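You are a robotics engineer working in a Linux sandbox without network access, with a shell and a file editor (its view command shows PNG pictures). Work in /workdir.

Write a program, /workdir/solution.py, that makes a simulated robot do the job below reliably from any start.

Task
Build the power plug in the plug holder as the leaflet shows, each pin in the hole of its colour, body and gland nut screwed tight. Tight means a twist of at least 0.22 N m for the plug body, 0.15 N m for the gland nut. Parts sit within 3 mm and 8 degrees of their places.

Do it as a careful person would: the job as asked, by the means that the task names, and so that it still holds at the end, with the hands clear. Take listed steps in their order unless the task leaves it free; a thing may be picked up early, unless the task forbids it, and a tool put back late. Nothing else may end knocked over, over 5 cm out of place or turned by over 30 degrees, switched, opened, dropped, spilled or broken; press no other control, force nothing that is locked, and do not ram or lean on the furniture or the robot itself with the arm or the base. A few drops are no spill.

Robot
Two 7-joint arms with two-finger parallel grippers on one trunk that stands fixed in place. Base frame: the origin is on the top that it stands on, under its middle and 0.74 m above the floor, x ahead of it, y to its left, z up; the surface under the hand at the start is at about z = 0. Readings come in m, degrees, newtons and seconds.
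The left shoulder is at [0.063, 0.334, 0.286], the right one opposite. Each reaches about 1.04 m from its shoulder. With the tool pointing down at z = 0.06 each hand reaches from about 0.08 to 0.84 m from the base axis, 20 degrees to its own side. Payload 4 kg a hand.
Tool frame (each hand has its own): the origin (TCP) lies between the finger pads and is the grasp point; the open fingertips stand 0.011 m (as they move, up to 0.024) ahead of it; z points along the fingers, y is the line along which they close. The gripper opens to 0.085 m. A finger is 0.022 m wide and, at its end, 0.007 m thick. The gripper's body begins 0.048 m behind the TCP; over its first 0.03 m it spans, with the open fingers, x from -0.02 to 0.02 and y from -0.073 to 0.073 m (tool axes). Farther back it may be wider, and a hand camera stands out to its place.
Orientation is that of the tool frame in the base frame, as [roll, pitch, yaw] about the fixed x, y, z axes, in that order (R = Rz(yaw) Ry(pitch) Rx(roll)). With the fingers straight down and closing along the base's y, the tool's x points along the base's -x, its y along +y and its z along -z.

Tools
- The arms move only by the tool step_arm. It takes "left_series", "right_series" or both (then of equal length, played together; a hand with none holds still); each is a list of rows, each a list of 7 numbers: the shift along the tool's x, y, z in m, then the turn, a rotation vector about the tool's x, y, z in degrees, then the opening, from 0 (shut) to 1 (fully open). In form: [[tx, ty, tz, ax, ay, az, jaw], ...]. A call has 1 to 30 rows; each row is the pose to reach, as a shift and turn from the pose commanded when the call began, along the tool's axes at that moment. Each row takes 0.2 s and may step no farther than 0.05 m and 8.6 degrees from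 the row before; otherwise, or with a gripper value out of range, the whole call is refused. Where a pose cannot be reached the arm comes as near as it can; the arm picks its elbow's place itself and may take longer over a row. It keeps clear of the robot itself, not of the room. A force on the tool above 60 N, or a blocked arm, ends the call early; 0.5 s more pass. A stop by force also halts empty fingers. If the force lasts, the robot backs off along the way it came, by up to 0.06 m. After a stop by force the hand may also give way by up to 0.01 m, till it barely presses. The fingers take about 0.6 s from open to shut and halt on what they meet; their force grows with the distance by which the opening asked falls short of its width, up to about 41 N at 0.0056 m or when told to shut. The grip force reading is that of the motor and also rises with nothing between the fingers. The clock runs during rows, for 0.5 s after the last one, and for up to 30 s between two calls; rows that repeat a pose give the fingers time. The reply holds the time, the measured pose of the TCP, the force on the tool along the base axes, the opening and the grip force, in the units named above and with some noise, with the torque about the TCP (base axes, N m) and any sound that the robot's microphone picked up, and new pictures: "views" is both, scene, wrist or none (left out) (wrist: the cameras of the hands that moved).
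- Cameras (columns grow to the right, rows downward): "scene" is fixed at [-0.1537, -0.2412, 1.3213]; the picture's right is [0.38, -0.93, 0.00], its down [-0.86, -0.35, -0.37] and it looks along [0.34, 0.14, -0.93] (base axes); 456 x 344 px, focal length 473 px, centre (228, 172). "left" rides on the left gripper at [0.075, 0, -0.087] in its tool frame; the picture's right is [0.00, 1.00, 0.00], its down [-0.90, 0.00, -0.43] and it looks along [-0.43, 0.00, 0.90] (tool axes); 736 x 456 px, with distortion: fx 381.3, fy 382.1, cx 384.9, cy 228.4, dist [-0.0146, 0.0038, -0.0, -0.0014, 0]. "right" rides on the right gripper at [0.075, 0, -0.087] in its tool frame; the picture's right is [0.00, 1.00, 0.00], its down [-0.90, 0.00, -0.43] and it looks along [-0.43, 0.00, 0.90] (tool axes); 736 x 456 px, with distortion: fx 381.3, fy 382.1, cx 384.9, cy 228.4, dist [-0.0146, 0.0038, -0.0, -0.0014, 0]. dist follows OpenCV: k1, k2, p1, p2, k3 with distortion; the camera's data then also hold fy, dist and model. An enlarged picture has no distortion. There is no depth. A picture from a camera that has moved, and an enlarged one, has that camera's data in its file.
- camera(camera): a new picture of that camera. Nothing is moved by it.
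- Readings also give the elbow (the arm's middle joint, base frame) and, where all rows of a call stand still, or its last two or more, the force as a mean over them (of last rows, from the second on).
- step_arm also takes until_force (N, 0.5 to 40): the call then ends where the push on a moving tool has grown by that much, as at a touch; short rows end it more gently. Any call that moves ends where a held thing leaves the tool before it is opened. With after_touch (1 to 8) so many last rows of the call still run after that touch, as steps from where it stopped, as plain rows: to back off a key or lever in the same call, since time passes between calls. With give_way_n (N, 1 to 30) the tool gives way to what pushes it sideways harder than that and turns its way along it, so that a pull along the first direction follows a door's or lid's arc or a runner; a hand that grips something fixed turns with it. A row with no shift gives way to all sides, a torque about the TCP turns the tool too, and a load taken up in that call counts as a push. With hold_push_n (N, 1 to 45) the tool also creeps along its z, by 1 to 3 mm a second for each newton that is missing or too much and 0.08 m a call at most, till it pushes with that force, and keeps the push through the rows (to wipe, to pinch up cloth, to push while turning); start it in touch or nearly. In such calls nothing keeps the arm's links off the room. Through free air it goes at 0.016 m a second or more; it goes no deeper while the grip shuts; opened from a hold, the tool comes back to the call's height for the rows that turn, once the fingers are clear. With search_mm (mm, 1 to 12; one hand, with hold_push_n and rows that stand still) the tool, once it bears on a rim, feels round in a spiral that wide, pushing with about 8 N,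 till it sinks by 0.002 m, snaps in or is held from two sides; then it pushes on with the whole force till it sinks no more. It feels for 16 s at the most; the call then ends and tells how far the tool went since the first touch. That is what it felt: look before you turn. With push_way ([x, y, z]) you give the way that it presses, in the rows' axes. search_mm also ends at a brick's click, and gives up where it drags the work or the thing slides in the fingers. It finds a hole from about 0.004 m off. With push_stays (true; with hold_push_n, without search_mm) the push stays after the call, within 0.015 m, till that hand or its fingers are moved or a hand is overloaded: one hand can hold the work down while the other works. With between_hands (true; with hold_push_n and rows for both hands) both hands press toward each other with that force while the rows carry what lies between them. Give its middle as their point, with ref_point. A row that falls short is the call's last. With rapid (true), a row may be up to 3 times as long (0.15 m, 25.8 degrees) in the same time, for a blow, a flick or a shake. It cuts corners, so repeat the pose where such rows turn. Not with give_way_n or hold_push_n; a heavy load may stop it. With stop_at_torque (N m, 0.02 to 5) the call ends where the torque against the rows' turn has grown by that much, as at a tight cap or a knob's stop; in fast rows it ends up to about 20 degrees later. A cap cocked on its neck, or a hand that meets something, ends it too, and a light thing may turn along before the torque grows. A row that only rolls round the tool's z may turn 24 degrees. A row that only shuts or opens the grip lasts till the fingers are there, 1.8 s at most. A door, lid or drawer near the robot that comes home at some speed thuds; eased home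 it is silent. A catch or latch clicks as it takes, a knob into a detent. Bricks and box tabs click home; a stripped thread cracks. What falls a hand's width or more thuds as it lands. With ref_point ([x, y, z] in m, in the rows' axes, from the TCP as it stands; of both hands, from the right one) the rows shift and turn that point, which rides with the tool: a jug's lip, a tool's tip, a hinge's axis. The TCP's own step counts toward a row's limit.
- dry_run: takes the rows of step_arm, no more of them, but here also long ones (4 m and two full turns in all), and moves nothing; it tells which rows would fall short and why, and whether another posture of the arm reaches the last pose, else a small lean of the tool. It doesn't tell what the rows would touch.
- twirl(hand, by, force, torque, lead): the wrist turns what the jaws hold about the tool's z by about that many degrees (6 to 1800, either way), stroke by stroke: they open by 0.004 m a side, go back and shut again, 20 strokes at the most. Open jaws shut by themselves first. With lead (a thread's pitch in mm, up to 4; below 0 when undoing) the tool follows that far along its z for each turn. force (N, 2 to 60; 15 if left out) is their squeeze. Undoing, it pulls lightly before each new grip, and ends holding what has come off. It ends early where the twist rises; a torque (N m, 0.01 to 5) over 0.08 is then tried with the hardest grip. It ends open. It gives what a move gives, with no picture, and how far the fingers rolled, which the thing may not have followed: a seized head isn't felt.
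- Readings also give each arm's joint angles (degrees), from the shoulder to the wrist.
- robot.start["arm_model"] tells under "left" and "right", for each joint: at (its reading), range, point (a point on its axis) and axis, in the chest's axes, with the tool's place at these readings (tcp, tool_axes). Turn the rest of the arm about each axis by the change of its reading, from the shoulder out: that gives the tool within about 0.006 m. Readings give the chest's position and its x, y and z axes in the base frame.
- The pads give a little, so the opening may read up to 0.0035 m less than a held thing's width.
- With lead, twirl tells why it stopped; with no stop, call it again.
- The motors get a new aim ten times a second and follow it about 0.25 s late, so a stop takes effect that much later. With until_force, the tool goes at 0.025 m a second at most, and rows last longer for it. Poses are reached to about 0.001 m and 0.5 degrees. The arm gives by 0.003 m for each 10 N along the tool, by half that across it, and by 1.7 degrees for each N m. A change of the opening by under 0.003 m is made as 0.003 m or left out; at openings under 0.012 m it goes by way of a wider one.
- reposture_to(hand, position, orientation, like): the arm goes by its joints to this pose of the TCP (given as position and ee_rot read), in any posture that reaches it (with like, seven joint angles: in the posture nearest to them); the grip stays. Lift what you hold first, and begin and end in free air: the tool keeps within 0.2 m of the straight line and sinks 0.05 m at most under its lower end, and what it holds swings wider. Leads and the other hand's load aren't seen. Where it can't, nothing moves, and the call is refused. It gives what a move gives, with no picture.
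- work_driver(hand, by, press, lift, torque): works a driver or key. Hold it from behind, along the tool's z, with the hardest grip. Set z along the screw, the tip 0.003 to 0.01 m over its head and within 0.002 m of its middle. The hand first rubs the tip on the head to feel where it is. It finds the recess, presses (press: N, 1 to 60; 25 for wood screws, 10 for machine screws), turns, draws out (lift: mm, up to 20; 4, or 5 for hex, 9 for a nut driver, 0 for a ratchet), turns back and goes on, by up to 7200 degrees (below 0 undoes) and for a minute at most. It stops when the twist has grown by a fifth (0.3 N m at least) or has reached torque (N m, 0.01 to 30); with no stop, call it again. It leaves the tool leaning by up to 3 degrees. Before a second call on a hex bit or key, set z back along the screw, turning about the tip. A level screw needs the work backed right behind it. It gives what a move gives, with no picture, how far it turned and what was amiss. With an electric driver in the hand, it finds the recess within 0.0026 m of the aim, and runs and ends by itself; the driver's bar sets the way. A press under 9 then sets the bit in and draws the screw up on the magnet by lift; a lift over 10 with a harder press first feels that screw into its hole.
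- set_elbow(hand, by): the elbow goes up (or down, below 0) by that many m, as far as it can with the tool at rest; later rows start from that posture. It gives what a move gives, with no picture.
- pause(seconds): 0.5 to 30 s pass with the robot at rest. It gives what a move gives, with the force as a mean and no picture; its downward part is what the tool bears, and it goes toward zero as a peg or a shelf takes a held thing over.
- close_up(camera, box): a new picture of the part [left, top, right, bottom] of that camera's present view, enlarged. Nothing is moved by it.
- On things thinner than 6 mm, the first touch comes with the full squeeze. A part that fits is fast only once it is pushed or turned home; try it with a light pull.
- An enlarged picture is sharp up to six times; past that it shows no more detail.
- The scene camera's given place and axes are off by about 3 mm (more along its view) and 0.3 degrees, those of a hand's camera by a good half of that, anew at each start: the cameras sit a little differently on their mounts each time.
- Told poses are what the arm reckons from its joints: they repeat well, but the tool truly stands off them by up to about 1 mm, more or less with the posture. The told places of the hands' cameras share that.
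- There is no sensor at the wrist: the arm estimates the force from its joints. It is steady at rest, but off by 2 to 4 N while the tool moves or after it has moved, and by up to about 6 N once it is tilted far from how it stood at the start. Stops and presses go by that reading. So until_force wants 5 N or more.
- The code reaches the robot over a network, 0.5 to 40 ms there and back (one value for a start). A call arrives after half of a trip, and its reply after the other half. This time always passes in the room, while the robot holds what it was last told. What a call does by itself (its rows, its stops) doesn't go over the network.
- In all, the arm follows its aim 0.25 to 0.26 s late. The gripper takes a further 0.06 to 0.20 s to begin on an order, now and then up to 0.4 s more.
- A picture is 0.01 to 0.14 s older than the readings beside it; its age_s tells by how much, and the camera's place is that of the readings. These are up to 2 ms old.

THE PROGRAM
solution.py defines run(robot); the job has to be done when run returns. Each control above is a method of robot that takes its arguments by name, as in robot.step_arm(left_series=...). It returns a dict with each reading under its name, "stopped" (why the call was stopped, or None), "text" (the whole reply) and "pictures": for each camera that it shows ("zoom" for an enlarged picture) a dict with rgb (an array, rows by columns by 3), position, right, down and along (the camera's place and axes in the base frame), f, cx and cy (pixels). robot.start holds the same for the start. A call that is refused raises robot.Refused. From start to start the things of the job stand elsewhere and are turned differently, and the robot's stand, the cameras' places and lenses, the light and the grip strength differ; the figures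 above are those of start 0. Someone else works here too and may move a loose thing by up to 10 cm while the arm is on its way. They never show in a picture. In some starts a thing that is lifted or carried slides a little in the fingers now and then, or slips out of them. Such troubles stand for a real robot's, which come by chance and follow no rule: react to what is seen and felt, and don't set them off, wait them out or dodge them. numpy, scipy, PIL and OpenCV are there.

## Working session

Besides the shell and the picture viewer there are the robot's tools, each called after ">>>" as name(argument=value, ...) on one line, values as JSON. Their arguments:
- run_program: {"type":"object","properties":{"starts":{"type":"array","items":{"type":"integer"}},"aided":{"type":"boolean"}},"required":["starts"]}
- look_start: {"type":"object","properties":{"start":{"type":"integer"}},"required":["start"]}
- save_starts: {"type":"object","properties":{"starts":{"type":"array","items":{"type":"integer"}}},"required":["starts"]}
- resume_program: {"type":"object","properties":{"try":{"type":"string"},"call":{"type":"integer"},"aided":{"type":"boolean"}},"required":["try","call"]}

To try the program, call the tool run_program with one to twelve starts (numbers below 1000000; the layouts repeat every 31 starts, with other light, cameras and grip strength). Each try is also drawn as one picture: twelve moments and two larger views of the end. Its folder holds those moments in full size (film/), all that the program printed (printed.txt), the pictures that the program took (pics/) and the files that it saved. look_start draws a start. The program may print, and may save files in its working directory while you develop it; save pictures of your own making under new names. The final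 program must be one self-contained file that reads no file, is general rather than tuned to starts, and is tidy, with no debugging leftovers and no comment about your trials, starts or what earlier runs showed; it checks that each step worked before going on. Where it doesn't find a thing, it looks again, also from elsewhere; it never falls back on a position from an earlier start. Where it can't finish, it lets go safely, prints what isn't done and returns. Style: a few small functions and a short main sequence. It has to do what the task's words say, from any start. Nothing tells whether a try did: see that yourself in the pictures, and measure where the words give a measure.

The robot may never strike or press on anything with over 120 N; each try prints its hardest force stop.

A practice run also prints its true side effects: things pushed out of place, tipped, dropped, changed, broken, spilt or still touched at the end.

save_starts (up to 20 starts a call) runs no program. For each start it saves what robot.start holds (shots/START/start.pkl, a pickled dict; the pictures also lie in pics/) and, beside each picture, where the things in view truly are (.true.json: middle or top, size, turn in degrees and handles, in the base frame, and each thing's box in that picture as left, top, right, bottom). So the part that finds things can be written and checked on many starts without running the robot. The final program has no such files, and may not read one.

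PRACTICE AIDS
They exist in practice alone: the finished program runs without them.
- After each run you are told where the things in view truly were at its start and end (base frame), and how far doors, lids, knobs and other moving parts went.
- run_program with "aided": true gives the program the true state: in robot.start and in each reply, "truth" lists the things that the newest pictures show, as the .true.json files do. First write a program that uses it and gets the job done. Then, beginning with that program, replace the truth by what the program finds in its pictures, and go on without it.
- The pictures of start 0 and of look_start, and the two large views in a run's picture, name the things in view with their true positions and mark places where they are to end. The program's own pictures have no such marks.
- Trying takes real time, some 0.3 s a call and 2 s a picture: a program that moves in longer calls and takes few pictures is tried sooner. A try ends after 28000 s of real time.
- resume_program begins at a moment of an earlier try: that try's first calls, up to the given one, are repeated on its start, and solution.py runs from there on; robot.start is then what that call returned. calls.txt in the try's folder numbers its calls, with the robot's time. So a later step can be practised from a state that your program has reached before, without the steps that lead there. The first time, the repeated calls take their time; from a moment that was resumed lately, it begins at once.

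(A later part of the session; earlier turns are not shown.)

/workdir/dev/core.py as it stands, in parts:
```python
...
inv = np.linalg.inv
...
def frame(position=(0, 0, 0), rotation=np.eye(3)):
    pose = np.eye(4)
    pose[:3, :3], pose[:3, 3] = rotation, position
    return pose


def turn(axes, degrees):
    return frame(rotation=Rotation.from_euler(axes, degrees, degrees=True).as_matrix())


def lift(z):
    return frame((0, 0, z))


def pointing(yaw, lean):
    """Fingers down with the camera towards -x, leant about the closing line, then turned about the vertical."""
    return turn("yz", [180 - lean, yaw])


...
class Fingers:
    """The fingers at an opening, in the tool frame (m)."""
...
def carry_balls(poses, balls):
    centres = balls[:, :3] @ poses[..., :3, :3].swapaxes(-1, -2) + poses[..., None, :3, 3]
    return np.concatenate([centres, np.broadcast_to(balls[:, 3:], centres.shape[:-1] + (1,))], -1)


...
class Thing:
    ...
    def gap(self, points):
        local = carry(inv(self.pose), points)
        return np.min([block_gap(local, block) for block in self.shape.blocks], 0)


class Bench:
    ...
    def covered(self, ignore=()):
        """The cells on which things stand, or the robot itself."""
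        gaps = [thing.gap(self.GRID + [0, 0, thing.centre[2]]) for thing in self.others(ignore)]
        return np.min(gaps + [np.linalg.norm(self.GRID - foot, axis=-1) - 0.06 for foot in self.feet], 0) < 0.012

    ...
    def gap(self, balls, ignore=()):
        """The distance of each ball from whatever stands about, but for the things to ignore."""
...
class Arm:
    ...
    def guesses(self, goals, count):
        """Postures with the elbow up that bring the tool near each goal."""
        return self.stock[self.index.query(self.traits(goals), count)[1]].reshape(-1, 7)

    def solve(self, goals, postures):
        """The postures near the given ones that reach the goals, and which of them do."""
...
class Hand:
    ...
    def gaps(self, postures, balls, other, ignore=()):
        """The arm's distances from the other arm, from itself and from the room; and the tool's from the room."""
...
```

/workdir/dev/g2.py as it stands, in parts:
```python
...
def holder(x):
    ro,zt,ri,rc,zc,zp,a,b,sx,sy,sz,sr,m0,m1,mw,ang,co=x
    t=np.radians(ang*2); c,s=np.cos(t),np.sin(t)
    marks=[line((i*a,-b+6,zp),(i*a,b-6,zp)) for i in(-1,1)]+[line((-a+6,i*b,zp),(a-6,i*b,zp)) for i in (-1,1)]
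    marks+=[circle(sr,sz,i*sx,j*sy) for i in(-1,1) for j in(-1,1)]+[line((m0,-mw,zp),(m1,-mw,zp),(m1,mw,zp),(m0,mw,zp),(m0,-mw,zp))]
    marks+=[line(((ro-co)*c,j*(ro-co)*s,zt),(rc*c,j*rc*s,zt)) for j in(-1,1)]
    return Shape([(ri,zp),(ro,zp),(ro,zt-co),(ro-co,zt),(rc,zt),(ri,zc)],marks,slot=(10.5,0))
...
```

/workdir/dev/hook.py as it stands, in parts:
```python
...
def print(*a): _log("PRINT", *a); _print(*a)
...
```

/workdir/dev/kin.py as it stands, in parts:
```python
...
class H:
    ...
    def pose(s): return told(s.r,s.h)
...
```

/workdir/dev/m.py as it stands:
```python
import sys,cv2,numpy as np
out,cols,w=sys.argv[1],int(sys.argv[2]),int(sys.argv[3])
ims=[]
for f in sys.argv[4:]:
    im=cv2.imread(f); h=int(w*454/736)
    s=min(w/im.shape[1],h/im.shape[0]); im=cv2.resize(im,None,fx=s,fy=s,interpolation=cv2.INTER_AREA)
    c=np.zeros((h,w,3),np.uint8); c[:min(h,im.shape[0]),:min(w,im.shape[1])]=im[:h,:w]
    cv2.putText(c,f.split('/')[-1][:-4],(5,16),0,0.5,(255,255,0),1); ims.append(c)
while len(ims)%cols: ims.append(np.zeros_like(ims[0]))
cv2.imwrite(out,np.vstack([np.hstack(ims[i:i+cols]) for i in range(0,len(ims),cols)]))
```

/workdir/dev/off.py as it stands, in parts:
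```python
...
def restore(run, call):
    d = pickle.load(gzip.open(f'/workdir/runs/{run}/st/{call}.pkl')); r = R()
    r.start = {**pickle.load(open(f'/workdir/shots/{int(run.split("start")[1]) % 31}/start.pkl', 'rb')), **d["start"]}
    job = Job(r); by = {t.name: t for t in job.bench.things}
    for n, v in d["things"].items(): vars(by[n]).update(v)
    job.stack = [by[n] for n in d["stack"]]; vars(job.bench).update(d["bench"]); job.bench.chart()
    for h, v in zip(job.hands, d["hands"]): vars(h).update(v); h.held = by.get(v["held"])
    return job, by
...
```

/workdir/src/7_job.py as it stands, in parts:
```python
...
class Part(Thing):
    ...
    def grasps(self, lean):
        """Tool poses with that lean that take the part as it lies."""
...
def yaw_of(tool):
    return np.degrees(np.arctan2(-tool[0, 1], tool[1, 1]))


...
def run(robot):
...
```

View /workdir/dev/a.png

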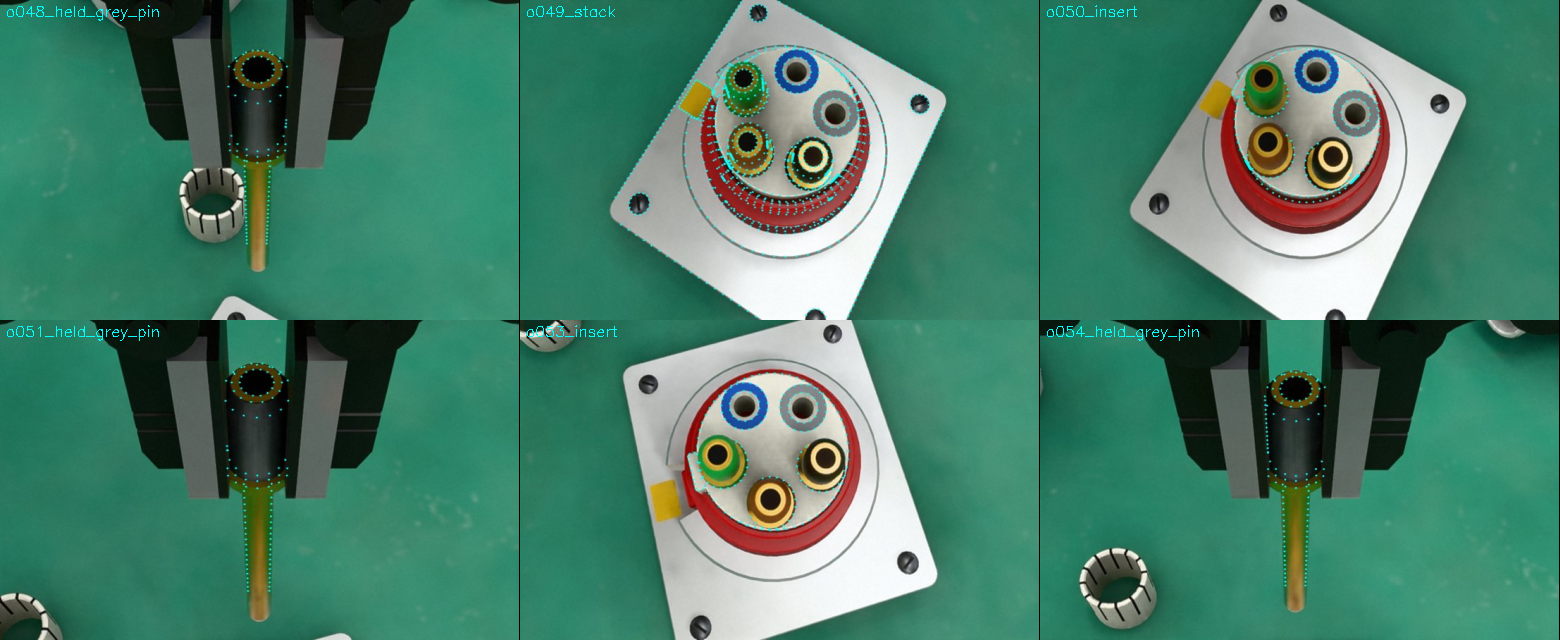

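```bash
cd /workdir && sed -n '/ 754.9 #369/,$p' runs/051_start37/log.txt | cut -c1-230; echo; sed -n '/ 797.7 #410    FEEL/,$p' runs/051_start60/log.txt | cut -c1-230; echo;  awk '$1>425 && $1<530' runs/051_start55/log.txt | cut -c1-200
```

```text
 754.9 #369    travel left JOINTS ring 18.6s [-11.  42. -36. 111.   4.  76. 151.] off [ 0.  0. -0.  0.]
 755.9 #371 sight_held ring o86 [0.59, 0.8, 0.39, 0.82, 0.49] [ 0.7 -1.2 -7.7  0.4 -0.7  0.3] left lean -45 yaw -0 cost 0.66 at [152.64 252.41 131.  ] 0.0032 [0.2s]
 755.9 #372 sight_stack o87 [0.72] [ 0.2 -0.5 -0.7 -0.2 -0.   0.1] [0.9s]
 759.8 #374    let_go ring part at [  0.6   0.7  49.9   0.1   0.  134.9] [ 2.6 -1.2  1.7]
 762.4 #376 insert o88 [0.56] [ 0.2  0.1  0.  -0.   0.  -0. ] [1.3s]
 776.0 #378 REFUSED left from [42.3, -12.7, -29.3, 31.2, 59.6, 113.3, -58.4] [0.2704, 0.2812, 0.8511] to [50.0, -26.0, -45.0, 49.0, 76.0, 112.0, -32.0] [0.155, 0.312, 0.877] other [48.0, -27.0, -43.0, 49.0, 73.0, 110.0, -31.0]
 783.6 #381    travel right JOINTS  21.2s [ 81.  42.  -2.  75.   1.  63. -83.] off [-0. -0.  0. -0.]
 784.6 #383 sight_stack o89 [0.6] [-0.3  0.4  0.6  0.1  0.1 -0.1] [0.8s]
 784.6 #384 check ring False  o90 [0.3, 0.34, 0.4, 0.3, 0.76, 0.64, 0.28, 0.33, 0.35] [ 0.3 -0.7  1.2  5.5 -5.2 -0. ] [  0.2   0.2   9.4  25.3  -2.9 134. ] true [139. 226.  71.] yaw 37 tilt 18 [3.3s]
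 784.6 #384 STATE unhook ring
 784.6 #384 unhook TROUBLE neither hand has room there 
 784.6 #384 PRINT Trying again: neither hand has room there.
 786.7 #385    travel right glide  2.1s [ 81.  42.  -2.  75.   1.  63. -83.] off [-0. -0.  0. -0.]
 787.7 #387 sight_stack o91 [0.66] [-0.1 -0.   0.1 -0.  -0.   0. ] [0.7s]
 787.7 #388 check ring False  o92 [0.28, 0.31, 0.36, 0.48, 0.76, 0.65, 0.33, 0.27, 0.37] [ 0.2 -0.7  1.   5.5 -5.2 -0. ] [  0.3   0.2   9.2  25.3  -2.9 134. ] true [139. 226.  71.] yaw 37 tilt 18 [1.3s]
 787.7 #388 STATE unhook ring
 787.7 #388 unhook TROUBLE neither hand has room there 
 787.7 #388 PRINT Trying again: neither hand has room there.
 789.8 #389    travel right glide  2.1s [ 80.  42.  -2.  75.   1.  63. -83.] off [-0. -0.  0.  0.]
 790.8 #391 sight_stack o93 [0.68] [-0.1 -0.1  0.1 -0.   0.  -0. ] [0.8s]
 790.8 #392 check ring False  o94 [0.3, 0.33, 0.37, 0.44, 0.75, 0.6, 0.34, 0.28, 0.38] [ 0.2 -0.7  1.   5.6 -5.3 -0. ] [  0.2   0.2   9.3  25.4  -2.8 134. ] true [139. 226.  71.] yaw 37 tilt 18 [1.3s]
 790.8 #392 STATE unhook ring
 790.8 #392 unhook TROUBLE neither hand has room there 
 790.8 #392 PRINT Trying again: neither hand has room there.
 792.9 #393    travel right glide  2.1s [ 80.  42.  -2.  75.   1.  63. -83.] off [-0. -0.  0. -0.]
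 793.9 #395 sight_stack o95 [0.67] [ 0. -0. -0. -0. -0.  0.] [0.7s]
 793.9 #396 check ring False  o96 [0.3, 0.34, 0.36, 0.46, 0.74, 0.64, 0.34, 0.27, 0.35] [ 0.2 -0.7  1.   5.5 -5.2 -0. ] [  0.2   0.2   9.3  25.3  -2.9 134. ] true [139. 226.  71.] yaw 37 tilt 18 [1.3s]
 793.9 #396 STATE unhook ring
 793.9 #396 unhook TROUBLE neither hand has room there 
 793.9 #396 PRINT Trying again: neither hand has room there.
 795.9 #397    travel right glide  2.0s [ 80.  42.  -2.  75.   1.  63. -83.] off [-0. -0.  0.  0.]
 797.0 #399 sight_stack o97 [0.67] [-0.  0. -0.  0. -0. -0.] [0.7s]
 797.0 #400 check ring False  o98 [0.32, 0.31, 0.37, 0.42, 0.75, 0.64, 0.35, 0.29, 0.36] [ 0.2 -0.7  1.1  5.5 -5.2 -0. ] [  0.3   0.2   9.3  25.3  -2.9 134. ] true [139. 226.  71.] yaw 37 tilt 18 [1.3s]
 797.0 #400 STATE unhook ring
 797.0 #400 unhook TROUBLE neither hand has room there 
 797.0 #400 PRINT Not done: ring, body, cage, grommet, nut, because neither hand has room there.
 804.7 #403 END 145.786642761

 797.7 #410    FEEL [ -3.8   0.8 -26.7] ["left joints allow a turn about the tool's z of: [140.0, -360.0]", 'the left tool went since the first touch: [-0.0035, 0.0001, -0.0001]']
 797.7 #410    let_go body part at [ 4.8 -0.6 -2.1  0.4  0.2 11.2] [ 4.8 -4.4  7.5]
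 800.5 #412 insert o96 [0.53] [ 0.6  0.4  0.1 -0.   0.  -0. ] [1.9s]
 809.0 #414    travel left JOINTS  8.5s [ 23. -18. -20. 143.  -8.  54. -22.] off [-1. -0. -0.  1.]
 810.0 #416 sight_stack o97 [0.59] [ 1.4 -1.1 -1.1 -0.4 -0.5  0.3] [1.0s]
 810.0 #417 check body True  o98 [0.7, 0.67, 0.58] [-0.1  0.2  1.  -0.4  0.4 -0. ] [-0.4 -0.   1.  -0.4  0.4 -0. ] true [140. 225. 110.] yaw -78 tilt 0 [1.7s]
 810.0 #417 screw TROUBLE neither hand has room there 
 810.0 #417 PRINT Trying again: neither hand has room there.
 828.0 #424    travel right JOINTS  18.0s [ 82.  40.   1.  71.  -0.  69. -96.] off [-1. -1.  1. -1.]
 829.0 #426 sight_stack o99 [0.64] [-1.   0.1  0.9 -0.1 -0.  -0.3] [0.9s]
 829.0 #427 check body True  o100 [0.66, 0.64, 0.44] [ 0.3 -0.1  0.9 -0.2  0.9 -0. ] [-0.3 -0.2  0.9 -0.2  0.9 -0. ] true [140. 225. 110.] yaw -78 tilt 0 [2.0s]
 829.0 #427 screw TROUBLE neither hand has room there 
 829.0 #427 PRINT Trying again: neither hand has room there.
 831.2 #428    travel right glide  2.2s [ 82.  40.   1.  71.  -0.  69. -96.] off [-1. -1.  1. -1.]
 832.2 #430 sight_stack o101 [0.64] [-0.  -0.1  0.2 -0.  -0.  -0. ] [1.0s]
 832.2 #431 check body True  o102 [0.63, 0.62, 0.46] [ 0.4 -0.2  0.8 -0.1  0.9 -0. ] [-0.2 -0.3  0.8 -0.1  0.9 -0. ] true [140. 225. 110.] yaw -78 tilt 0 [1.3s]
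 832.2 #431 screw TROUBLE neither hand has room there 
 832.2 #431 PRINT Trying again: neither hand has room there.
 834.5 #432    travel right glide  2.3s [ 82.  40.   1.  71.  -0.  69. -96.] off [-1. -1.  1. -0.]
 835.5 #434 sight_stack o103 [0.66] [-0.  -0.1 -0.  -0.  -0.  -0. ] [0.9s]
 835.5 #435 check body True  o104 [0.64, 0.63, 0.55] [ 0.4 -0.1  0.6 -0.1  0.9 -0. ] [-0.2 -0.2  0.6 -0.1  0.9 -0. ] true [140. 225. 110.] yaw -78 tilt 0 [1.3s]
 835.5 #435 screw TROUBLE neither hand has room there 
 835.5 #435 PRINT Trying again: neither hand has room there.
 837.7 #436    travel right glide  2.2s [ 82.  39.   1.  71.  -0.  69. -96.] off [-1. -1.  1. -0.]
 838.7 #438 sight_stack o105 [0.65] [-0. -0.  0. -0. -0.  0.] [0.9s]
 838.7 #439 check body True  o106 [0.63, 0.61, 0.55] [ 0.4 -0.2  0.7 -0.1  0.9 -0. ] [-0.2 -0.3  0.7 -0.1  0.9 -0. ] true [140. 225. 110.] yaw -78 tilt 0 [1.3s]
 838.7 #439 screw TROUBLE neither hand has room there 
 838.7 #439 PRINT Not done: body, cage, grommet, nut, because neither hand has room there.
 846.9 #442 END 135.199450404

 429.6 #252    travel right glide ring 4.9s [ 54.  49.  -4.  70. -30.  67. 107.] off [-3. -7.  5. -3.]
 430.6 #254 sight_held ring o74 [0.86, 0.88, 0.87, 0.82, 0.88] [ 0.8 -0.4 -2.7  0.3  6.2  0.2] right lean -30 yaw -30 cost 0.14 at [209.41 294.75 132.7 ] 0.0031 [0.2s]
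 430.6 #255 sight_stack o75 [0.72] [-0.4 -0.6  0.3 -0.1 -0.2 -0.1] [0.8s]
 434.4 #257    let_go ring part at [   0.6   -0.4   47.3   -0.1   -0.3 -164.9] [0.1 0.5 1.2]
 436.7 #259 insert o76 [0.45] [ 0.1 -0.1  0.   0.   0.  -0.1] [1.2s]
 446.4 #261    travel right JOINTS  9.7s [ 79.  50.   2.  59.  -1.  71. -62.] off [ 0.  0. -0.  0.]
 447.4 #263 sight_stack o77 [0.71] [0.1 0.2 0.4 0.  0.2 0. ] [0.7s]
 447.4 #264 check ring False  o78 [0.52, 0.56, 0.51, 0.51, 0.52, 0.38, 0.38, 0.34, 0.36] [-0.5 -0.9 -1.9 -2.4 -2.2  0. ] [ -0.2  -1.1   6.2  -2.4 -16.2  -0.3] true [191. 276.  71.] yaw -143 tilt 19 [1
 447.4 #264 STATE unhook ring
 447.4 #264 unhook TROUBLE neither hand has room there 
 447.4 #264 PRINT Trying again: neither hand has room there.
 449.4 #265    travel right glide  2.0s [ 79.  50.   2.  59.  -1.  71. -62.] off [ 0.  0. -0.  0.]
 450.4 #267 sight_stack o79 [0.72] [-0.   0.1 -0.1  0.   0.   0. ] [0.7s]
 450.4 #268 check ring False  o80 [0.51, 0.54, 0.48, 0.51, 0.48, 0.39, 0.39, 0.34, 0.54] [ 0.2 -1.4 -2.4  6.3 -2.   0. ] [-0.6 -0.6  3.1  4.1 -0.1  0. ] true [191. 276.  71.] yaw -143 tilt 19 [1.3s]
 452.4 #269    travel right glide  2.0s [ 79.  49.   2.  58.  -1.  72. -62.] off [ 0.  1. -0. -0.]
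 453.4 #271 sight_stack o81 [0.73] [ 0.3  0.2 -0.1  0.  -0.1  0. ] [0.8s]
 460.4 #273    step_arm STOP stopped in row 19 (right hand): until_force [ 1.7 -0.7  4.2] z 0.0885 []
 461.9 #275 press_home False  ring [191. 276.  71.] yaw -142 tilt 19 [0.9s]
 466.2 #277    travel right glide  4.3s [  87.   51.   21.   59.  -17.   73. -143.] off [  7.  17. -14.   8.]
 467.2 #279 sight_stack o82 [0.67] [ 0.3 -0.4 -0.1  0.2 -0.2  0.2] [0.7s]
 467.2 #280 check ring False  o83 [0.54, 0.39, 0.45, 0.68, 0.43, 0.4, 0.55, 0.57, 0.46] [-0.2  0.4  0.  -5.  -6.5  0. ] [ -0.   -0.1   8.2  12.1 -19.9  88.3] true [191. 276.  71.] yaw -142 tilt 19 [1.
 467.2 #280 STATE unhook ring
 470.6 #281    travel right glide  3.4s [ 81.  50.   8.  58.  -6.  72. -90.] off [ 2.  5. -3.  2.]
 471.6 #283 sight_stack o84 [0.71] [-0.2  0.5  0.1 -0.1  0.2  0.1] [0.7s]
 484.8 #289 unhook  [0.8s]
 487.0 #290    travel right glide  2.2s [  87.   51.   21.   60.  -17.   73. -144.] off [  7.  17. -14.   8.]
 488.0 #292 sight_stack o85 [0.6] [ 0.  -0.1  0.1  0.1  0.4  0.1] [0.6s]
 488.0 #293 check ring False  o86 [0.42, 0.39, 0.37, 0.33, 0.34, 0.36, 0.47, 0.44, 0.54] [-0.5 -0.1 -7.   0.9 -4.3 -0. ] [  0.8  -0.9   1.3  -6.4 -17.7 -44.5] true [189. 276.  61.] yaw -145 tilt 0 [1.
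 488.0 #293 STATE unhook ring
 488.0 #293 unhook TROUBLE neither hand has room there 
 488.0 #293 PRINT Trying again: neither hand has room there.
 492.0 #294    travel right glide  4.0s [ 78.  50.   0.  59.  -1.  72. -63.] off [-1. -1.  1. -0.]
 493.0 #296 sight_stack o87 [0.58] [-0.2  0.  -0.3 -0.2  0.4  0.1] [0.7s]
 493.0 #297 check ring True tint 0.99 absent body 0.27 tint 0.44 o88 [0.6, 0.41, 0.4, 0.47, 0.42, 0.43, 0.41, 0.38, 0.44] [ 0.3 -0.6 -0.6  0.1 -0.4 -0. ] [ 0.3 -0.6 -0.6  0.1 -0.4 -0. ] true [189. 276
 495.5 #298    travel right glide  2.5s [ 79.  50.   4.  58.  -3.  73. -76.] off [ 1.  4. -3.  2.]
 496.5 #300 sight_stack o89 [0.58] [-0.2  0.   0.1  0.   0.1 -0.1] [0.7s]
 504.1 #304 press_home True  ring [190. 275.  61.] yaw -146 tilt 0 [0.9s]
 504.1 #304 STATE build_in body
 504.1 #304 plan body left lean -30 yaw -45 cost 0.30 at [328.63 584.04  43.58] [0.5s]
 517.8 #309    travel left JOINTS  13.7s [ -16.   29.    0.  108.   30.   62. -137.] off [-0. -0.  0. -0.]
 518.8 #311 sight body True o90 [0.59] [ 0.1  0.2  0.8 -0.8 -0.   0. ] [335.  578.   29.4] yaw -44.2 tilt 90 true [335. 578.  30.] yaw -132 tilt 90 [0.1s]
 520.8 #314 sight body True o91 [0.63] [-0.1 -0.4 -0.3 -0.1 -0.   0. ] [334.5 577.9  29.6] yaw -44.1 tilt 90 true [335. 578.  30.] yaw -132 tilt 90 [0.1s]
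```

```bash
cd /workdir && awk '$1>775 && $1<880' runs/051_start57/log.txt | sed -E 's/\[([0-9.]+, ){8,}[0-9.]+\]/[..]/' | cut -c1-230; echo; awk '$1>485 && $1<530' runs/051_start61/log.txt | sed -E 's/\[([0-9.]+, ){8,}[0-9.]+\]/[..]/' | cut -c1-230; awk '$1>425 && $1<490' runs/051_start59/log.txt | cut -c1-200
```

```text
 775.3 #463    step_arm STOP stopped in row 13 (right hand): the held thing left the tool [-0.6  2.2  1.5] z 0.1561 []
 775.3 #463    travel right glide  3.3s [ 41.  63.  -8.  39. -15. 102.  83.] off [  1. -12.  30. -42.]
 775.3 #463 PRINT Trying again: the body slipped out of the fingers.
 775.3 #463 STATE find_again body
 785.5 #465    travel right JOINTS  10.2s [ 68.  25.  -2.  65.  24.  82. -71.] off [ 1.  2. -1.  1.]
 786.6 #467 search 1 body [200. 136.  29.] tilt 90; true [201. 133.  29.] yaw -143 tilt 102  [[-0.9, 0.7, 1.8], [-0.1, -0.1, -1.9]] [0.7s]
 786.6 #467 plan body right lean -30 yaw 49 cost 2.69 at [195.2  130.35  43.58] [0.5s]
 795.1 #469    travel right glide  8.5s [ 50.  66. -54.  48.  29. 106. 140.] off [-16. -55.  39. -23.]
 796.2 #471 sight body True o117 [..] [-1.5 -1.9 -2.6 -2.9 -2.4 -0. ] [200.6 133.4  31. ] yaw 57.8 tilt 102 true [201. 133.  29.] yaw -143 tilt 102 [1.7s]
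 796.2 #471 plan body right lean 0 yaw 52 cost 0.44 at [193.65 124.49  44.5 ] [2.7s]
 802.1 #472    travel right glide  5.9s [ 40.  43. -60.  91.  39.  69. 125.] off [ -9. -20.  14. -12.]
 803.2 #474 sight body True o118 [..] [-1.2 -0.4 -1.  -2.8  1.9 -0. ] [200.1 132.7  30.7] yaw 43.0 tilt 101 true [201. 133.  29.] yaw -143 tilt 102 [1.7s]
 803.2 #474 plan body right lean 0 yaw 52 cost 0.40 at [193.21 123.78  44.15] [2.6s]
 808.2 #475    travel right glide  5.0s [ 40.  43. -59.  91.  39.  69. 125.] off [ -9. -20.  15. -12.]
 809.2 #477 sight body True o119 [..] [-1.1 -0.5 -0.1 -3.4  1.2 -0. ] [200.2 132.7  30.5] yaw 28.4 tilt 101 true [201. 133.  29.] yaw -143 tilt 102 [1.6s]
 809.2 #477 plan body right lean 0 yaw 52 cost 0.40 at [193.27 123.85  43.95] [2.7s]
 814.4 #478    travel right glide  5.2s [ 40.  43. -59.  91.  39.  69. 125.] off [ -9. -20.  14. -12.]
 815.4 #480 sight body True o120 [..] [-1.  -0.8 -0.2 -3.6  0.2 -0. ] [200.2 132.7  30.7] yaw 13.9 tilt 101 true [201. 133.  29.] yaw -143 tilt 102 [1.6s]
 815.4 #480 plan body right lean 0 yaw 52 cost 0.40 at [193.25 123.82  44.09] [2.6s]
 820.4 #481    travel right glide  5.0s [ 40.  43. -59.  91.  39.  69. 125.] off [ -9. -20.  15. -12.]
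 821.5 #483 sight body True o121 [..] [-1.1 -0.5 -0.2  3.5 -0.2 -0. ] [200.2 132.8  30.4] yaw 28.4 tilt 101 true [201. 133.  29.] yaw -143 tilt 102 [1.7s]
 821.5 #483 plan body right lean 0 yaw 52 cost 0.40 at [193.3  123.88  43.78] [2.8s]
 826.8 #484    travel right glide  5.3s [ 40.  43. -59.  91.  39.  69. 125.] off [ -9. -20.  14. -12.]
 827.8 #486 sight body True o122 [..] [-1.3 -0.2 -0.3  3.4 -1.1  0. ] [200.2 132.8  30.3] yaw 42.9 tilt 101 true [201. 133.  29.] yaw -143 tilt 102 [1.7s]
 827.8 #486 plan body right lean 0 yaw 52 cost 0.40 at [193.3  123.89  43.77] [2.7s]
 833.0 #487    travel right glide  5.2s [ 40.  43. -59.  91.  39.  69. 125.] off [ -9. -20.  14. -12.]
 834.0 #489 sight body True o123 [..] [-1.   0.  -0.  -6.9 11.4 -0. ] [200.2 132.8  30.5] yaw 52.7 tilt 101 true [201. 133.  29.] yaw -143 tilt 102 [1.6s]
 834.0 #489 plan body right lean 0 yaw 52 cost 0.40 at [193.27 123.89  43.92] [2.6s]
 839.1 #490    travel right glide  5.1s [ 40.  43. -59.  91.  39.  69. 125.] off [ -9. -20.  14. -12.]
 840.2 #492 sight body True o124 [..] [-1.1  0.3 -0.2  2.6 -2.4  0. ] [200.2 132.8  30.4] yaw 67.3 tilt 101 true [201. 133.  29.] yaw -143 tilt 102 [1.6s]
 840.2 #492 plan body right lean 0 yaw 52 cost 0.40 at [193.28 123.89  43.85] [2.6s]
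 845.2 #493    travel right glide  5.0s [ 40.  43. -59.  91.  39.  69. 125.] off [ -9. -20.  14. -12.]
 846.2 #495 sight body True o125 [..] [-0.9 -0.   0.  -6.9 11.5 -0. ] [200.2 132.8  30.4] yaw 52.7 tilt 101 true [201. 133.  29.] yaw -143 tilt 102 [1.6s]
 846.2 #495 plan body right lean 0 yaw 52 cost 0.40 at [193.31 123.88  43.83] [2.6s]
 851.2 #496    travel right glide  5.0s [ 40.  43. -59.  91.  39.  69. 125.] off [ -9. -20.  14. -12.]
 852.3 #498 sight body True o126 [..] [-1.1  0.3 -0.3  2.6 -2.4  0. ] [200.2 132.8  30.4] yaw 67.3 tilt 101 true [201. 133.  29.] yaw -143 tilt 102 [1.7s]
 852.3 #498 plan body right lean 0 yaw 52 cost 0.40 at [193.29 123.88  43.86] [2.7s]
 857.5 #499    travel right glide  5.2s [ 40.  43. -59.  91.  39.  69. 125.] off [ -9. -20.  14. -12.]
 858.6 #501 sight body True o127 [..] [-1.   0.6 -0.3  1.9 -3.   0. ] [200.2 132.8  30.4] yaw 81.9 tilt 102 true [201. 133.  29.] yaw -143 tilt 102 [1.8s]
 858.6 #501 plan body right lean 0 yaw 52 cost 0.40 at [193.29 123.88  43.89] [2.6s]
 863.8 #502    travel right glide  5.2s [ 40.  43. -59.  91.  39.  69. 125.] off [ -9. -20.  14. -12.]
 864.8 #504 sight body True o128 [..] [-0.9  0.2 -0.1 -2.   3.   0. ] [200.2 132.8  30.4] yaw 67.3 tilt 101 true [201. 133.  29.] yaw -143 tilt 102 [1.5s]
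 864.8 #504 plan body right lean 0 yaw 52 cost 0.40 at [193.29 123.89  43.87] [2.4s]
 869.6 #505    travel right glide  4.8s [ 40.  43. -59.  91.  39.  69. 125.] off [ -9. -20.  14. -12.]
 870.6 #507 sight body True o129 [..] [-1.   0.6 -0.3  2.  -3.   0. ] [200.2 132.8  30.4] yaw 81.9 tilt 102 true [201. 133.  29.] yaw -143 tilt 102 [1.6s]
 870.6 #507 plan body right lean 0 yaw 52 cost 0.40 at [193.3  123.87  43.84] [2.6s]
 875.6 #508    travel right glide  5.0s [ 40.  43. -59.  91.  39.  69. 125.] off [ -9. -20.  14. -12.]
 876.6 #510 sight body True o130 [..] [-0.9  0.2 -0.1 -2.   3.   0. ] [200.2 132.8  30.4] yaw 67.3 tilt 101 true [201. 133.  29.] yaw -143 tilt 102 [1.6s]
 876.6 #510 plan body right lean 0 yaw 52 cost 0.40 at [193.3  123.87  43.84] [2.6s]

 487.3 #309 unhook  [0.7s]
 488.7 #310    travel right glide  1.4s [69. 31. 14. 97. -9. 53. 18.] off [ 11.  16. -10.  10.]
 489.7 #312 sight_stack o84 [0.62] [-0.1  0.3 -0.3 -0.1 -0.1 -0. ] [0.7s]
 489.7 #313 check ring False  o85 [..] [ 0.7 -0.1 -2.6 -0.2  3.2 -0. ] [  0.5  -0.6   5.8  -4.4 -10.2 -44.9] true [290.  74.  67.] yaw -52 tilt 9 [1.3s]
 492.6 #314    travel right glide  2.9s [63. 30.  4. 96. -2. 54. 47.] off [ 3.  4. -2.  2.]
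 493.6 #316 sight_stack o86 [0.56] [ 0.1 -0.   0.5  0.1 -0.   0.1] [0.8s]
 501.4 #320 press_home True  ring [290.  75.  61.] yaw -52 tilt 0 [1.0s]
 501.4 #320 STATE build_in body
 501.4 #320 plan body None [0.0s]
 501.4 #320 plan body None [0.1s]
 506.3 #322    travel right glide  4.9s [102.  37.  47. 100.  -5.  42. -60.] off [ 31.  48. -39.  34.]
 507.3 #324 sight body False o87 [0.28] [ 0.4  2.8 -5.4 -2.8  2.2 -0. ] [365.3 104.6  29.5] yaw 97.4 tilt 90 true [366.  83.  29.] yaw 101 tilt 90 [0.1s]
 507.3 #324 STATE find_again body
 509.3 #325    travel right glide  2.0s [103.  24.  52.  73.   1.  77. -56.] off [ 34.  56. -24.  19.]
 515.1 #328    travel right glide  4.8s [ 42.  32.   9.  52. -29. 101. 102.] off [ 5. 12. -6.  4.]
 516.1 #330 search 2 body [368.  83.  29.] tilt 90; true [366.  83.  29.] yaw 101 tilt 90  [[-0.6, 0.2, 1.1], [-1.4, -0.7, 0.1]] [1.3s]
 516.1 #330 plan body None [0.1s]
 522.1 #331    travel right glide  6.0s [102.  35.  48. 104.  -5.  39. -59.] off [ 34.  52. -41.  36.]
 523.1 #333 sight body True o90 [..] [-0.6  1.8  1.1 18.8 -0.2  0. ] [365.8  83.4  30.1] yaw 101.2 tilt 90 true [366.  83.  29.] yaw 101 tilt 90 [1.4s]
 523.1 #333 STATE shove body
 523.1 #333 shove TROUBLE neither hand has room there 
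 523.1 #333 PRINT Trying again: neither hand has room there.
 523.1 #333 STATE find_again body
 527.4 #334    travel right glide  4.3s [105.  22.  54.  78.   3.  75. -56.] off [ 35.  54. -21.  17.]
 427.4 #269 unhook  [0.8s]
 428.4 #270    travel right glide  1.0s [ 61.  17.  -7. 121.   3.  42. -68.] off [-7. -8.  3. -4.]
 429.4 #272 sight_stack o76 [0.7] [-0.2  0.2 -0.4 -0.3  0.   0.3] [0.7s]
 429.4 #273 check ring True tint 1.00 absent body 0.18 tint 0.45 o77 [0.63, 0.47, 0.36, 0.41, 0.44, 0.33, 0.38, 0.28, 0.37] [-0.1 -0.1 -0.8  0.9  0.6 -0. ] [-0.2 -0.  -0.8  0.9  0.6 -0. ] true [190. -
 431.7 #274    travel right glide  2.3s [ 58.  16. -10. 120.   4.  44. -56.] off [ 24.  31. -15.  16.]
 432.7 #276 sight_stack o78 [0.71] [ 0.  -0.1  0.  -0.1 -0.1 -0.1] [0.7s]
 439.4 #278    step_arm STOP stopped in row 19 (right hand): until_force [2.  0.4 3.5] z 0.0849 []
 440.7 #280 press_home True  ring [190. -25.  61.] yaw 23 tilt 0 [0.9s]
 440.7 #280 STATE build_in body
 440.7 #280 plan body right lean -60 yaw -191 cost 0.46 at [-37.28 129.5   40.6 ] [1.2s]
 443.1 #281    travel right JOINTS  2.4s [ 58.  16. -10. 120.   4.  44. -56.] off [-78. -31. -18.  79.]
 443.1 #281 PRINT Trying again: no clear route for the right arm.
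 443.1 #281 plan body right lean -45 yaw -191 cost 0.41 at [-32.87 128.63  42.82] [1.1s]
 443.1 #281    travel right JOINTS  0.0s [ 58.  16. -10. 120.   4.  44. -56.] off [-75. -30. -13.  78.]
 443.1 #281 PRINT Trying again: no clear route for the right arm.
 443.1 #281 plan body right lean 45 yaw -11 cost 0.46 at [-32.87 128.63  42.82] [1.0s]
 443.1 #281    travel right JOINTS  0.0s [ 58.  16. -10. 120.   4.  44. -56.] off [ -77.  -33.  -11. -104.]
 443.1 #281 PRINT Trying again: no clear route for the right arm.
 443.1 #281 plan body left lean 45 yaw -11 cost 0.29 at [-32.87 128.63  42.82] [0.8s]
 479.0 #284    travel left JOINTS  35.9s [ 48. -27. -43.  50.  72. 110. -32.] off [-109.  -43.   48.  -49.]
 479.0 #284 PRINT Trying again: no clear route for the left arm.
 479.0 #284 plan body left lean 30 yaw -11 cost 0.42 at [-27.89 127.64  43.58] [0.7s]
```

```bash
cd /workdir/dev && ls ../runs/051_start60/st ../runs/051_start61/st | tr '\n' ' '; cat > t13.py <<'EOF'
from off import *
def park(job):
    for h in job.hands: h.reply = {**h.reply, f"{h.side}_joint angles": np.degrees(Hand.PARKED)}; h.parked = True
def why(h, run, openings, ignore):
    balls = np.vstack([Fingers(o).balls() for o in openings]); run = np.array(run)
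    g = h.bench.gap(carry_balls(run, balls), ignore)
    q = h.arm.guesses(run[:1], 5); out = f"{h.side} room {g.min()*1000:.0f}(ball {g.min(0).argmin() % len(Fingers(0).balls())})"
    if g.min() < 0: return out
    for p in run:
        q, good = h.arm.solve(np.array(5 * [p]), q); a, t = h.gaps(q, balls, h.other.balls(Hand.PARKED), ignore)
        k = np.argmax(np.minimum(a[:, 0] + 0.012, a[:, 1:].min(1)) + good)
        out += f" | {'ok' if good[k] else 'IK'} {a[k,0]*1000:.0f} {a[k,1]*1000:.0f} {a[k,2:].min()*1000:.0f}"
    return out
if __name__ == "__main__":
    job, by = restore("051_start60", max(int(os.path.basename(f)[:-4]) for f in glob.glob("/workdir/runs/051_start60/st/*"))); park(job)
    part = by["body"]; part.pose = part.place; print(job.holder.pose[:3, 3], [h.arm.base for h in job.hands])
    grip = frame(part.pose[:3, 3]) @ lift(part.hold + Fingers(part.width).tip)
    for yaw in range(0, 360, 15):
        print(yaw, *[why(h, [grip @ pointing(yaw, 0), lift(0.089) @ grip @ pointing(yaw, 0)], [part.width, part.loose], [*job.stack, part]).ljust(60) for h in job.hands])
EOF
python3 t13.py
```

```text
../runs/051_start60/st: 172.pkl 194.pkl 216.pkl 242.pkl 265.pkl 288.pkl 317.pkl 324.pkl 33.pkl 343.pkl 385.pkl 64.pkl 88.pkl  ../runs/051_start61/st: 116.pkl 127.pkl 181.pkl 204.pkl 226.pkl 248.pkl 278.pkl 300.pkl 320.pkl 324.pkl 333.pkl 343.pkl 35.pkl 353.pkl 362.pkl 371.pkl 63.pkl 88.pkl [ 0.14  0.23 -0.  ] [array([0.06, 0.33, 0.  ]), array([ 0.06, -0.33,  0.  ])]
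0 left room 94(ball 0) | IK 339 59 201 | ok 395 2 217          right room 94(ball 0) | ok -35 253 65 | ok -18 237 192      
15 left room 94(ball 0) | IK 343 69 197 | ok 400 -9 217         right room 94(ball 0) | ok -23 264 65 | ok -29 245 34       
30 left room 94(ball 0) | IK 332 86 203 | ok 393 -15 217        right room 94(ball 0) | ok -17 263 65 | ok -35 246 42       
45 left room 94(ball 0) | IK 318 89 203 | ok 385 -15 217        right room 94(ball 0) | ok -17 262 65 | ok -35 246 50       
60 left room 94(ball 0) | IK 310 94 203 | ok 373 -9 217         right room 94(ball 0) | ok -11 261 65 | ok -29 248 83       
75 left room 94(ball 0) | IK 308 96 203 | ok 367 2 217          right room 94(ball 0) | IK -5 261 18 | ok -18 248 141       
90 left room 94(ball 0) | IK 312 95 203 | ok 368 16 216         right room 94(ball 0) | ok -5 264 59 | ok -4 249 97         
105 left room 94(ball 0) | IK 321 95 203 | ok 374 20 214         right room 94(ball 0) | ok -5 265 65 | ok 0 248 81          
120 left room 94(ball 0) | IK 336 94 199 | ok 386 20 213         right room 94(ball 0) | ok -5 264 60 | ok 0 248 73          
135 left room 94(ball 0) | IK 344 93 196 | ok 393 20 209         right room 94(ball 0) | ok -5 265 65 | ok 0 248 82          
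150 left room 94(ball 0) | IK 336 96 203 | ok 399 20 212         right room 94(ball 0) | ok -5 266 65 | ok 0 249 106         
165 left room 94(ball 0) | IK 334 95 203 | ok 395 15 217         right room 94(ball 0) | ok -5 266 65 | ok -5 249 114        
180 left room 94(ball 0) | IK 337 95 203 | ok 395 2 217          right room 94(ball 0) | ok -5 262 24 | ok -18 246 39        
195 left room 94(ball 0) | IK 344 91 203 | ok 400 -9 217         right room 94(ball 0) | ok -11 263 34 | ok -29 246 49       
210 left room 94(ball 6) | IK 355 86 199 | ok 408 -15 217        right room 94(ball 6) | ok -17 263 45 | ok -35 243 19       
225 left room 94(ball 0) | IK 368 81 197 | ok 419 -15 210        right room 94(ball 0) | ok -17 265 65 | ok -35 239 -11      
240 left room 94(ball 0) | IK 372 68 195 | ok 427 -9 206         right room 94(ball 0) | ok -24 264 65 | ok -29 241 -1       
255 left room 94(ball 0) | IK 373 57 193 | ok 427 2 201          right room 94(ball 0) | ok -35 263 42 | ok -18 247 57       
270 left room 94(ball 0) | IK 362 56 196 | ok 427 -11 217        right room 94(ball 0) | ok -42 264 57 | ok -31 248 70       
285 left room 94(ball 6) | IK 354 58 200 | ok 427 -29 211        right room 94(ball 6) | ok -43 265 65 | ok -49 248 84       
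300 left room 94(ball 0) | IK 346 55 202 | ok 418 -41 207        right room 94(ball 0) | ok -44 264 57 | ok -61 245 38       
315 left room 94(ball 0) | IK 342 53 203 | ok 407 -41 217        right room 94(ball 0) | ok -44 265 65 | ok -61 246 47       
330 left room 94(ball 0) | IK 337 54 203 | ok 399 -29 217        right room 94(ball 0) | ok -43 265 65 | ok -49 247 57       
345 left room 94(ball 0) | IK 336 54 203 | ok 395 -10 217        right room 94(ball 0) | ok -42 265 65 | ok -30 248 66       
```

```bash
cd /workdir/dev && cat > t14.py <<'EOF'
from t13 import *
job, by = restore("051_start61", 333); park(job); p = by["body"]; b = job.bench
def draw(job, name="a.png"):
    b = job.bench; im = np.zeros(b.mat.shape + (3,), np.uint8); im[b.mat] = (60, 120, 0); im[b.covered()] = (200, 200, 200)
    im[b.fences[0] < 0] = (0, 0, 150); im[b.fences[1] < 0] = (0, 0, 220)
    cv2.imwrite(name, cv2.resize(im[::-1, ::-1][25:120, 40:180], None, fx=6, fy=6, interpolation=cv2.INTER_NEAREST))
if __name__ == "__main__":
    draw(job, "b.png"); print(p.centre, job.holder.pose[:3, 3], p.pose[:3, 2])
    p.cramped = True
    for lean in (0, 30, -30):
        for tool in p.grasps(lean):
            for roll in (0, -15, 15, -30, 30):
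                t = p.pose @ turn("z", roll) @ inv(p.pose) @ tool
                print(lean, round(yaw_of(t)), roll, why(job.hands[1], [t, t @ lift(-0.06)], [p.width, p.loose], [p]))
EOF
python3 t14.py; cd ..; python3 dev/m.py dev/a.png 2 700 dev/b.png runs/051_start61/film/11*
```

```text
Traceback (most recent call last):
  File "/workdir/dev/t14.py", line 8, in <module>
    draw(job, "b.png"); print(p.centre, job.holder.pose[:3, 3], p.pose[:3, 2])
                              ^^^^^^^^
  File "/workdir/dev/full.py", line 461, in <lambda>
    centre = property(lambda self: carry(self.pose, (0, 0, self.shape.height / 2)))
                                   ~~~~~^^^^^^^^^^^^^^^^^^^^^^^^^^^^^^^^^^^^^^^^^^
  File "/workdir/dev/full.py", line 55, in carry
    return np.asarray(points) @ pose[:3, :3].T + pose[:3, 3]
                                ~~~~^^^^^^^^
TypeError: 'NoneType' object is not subscriptable
```

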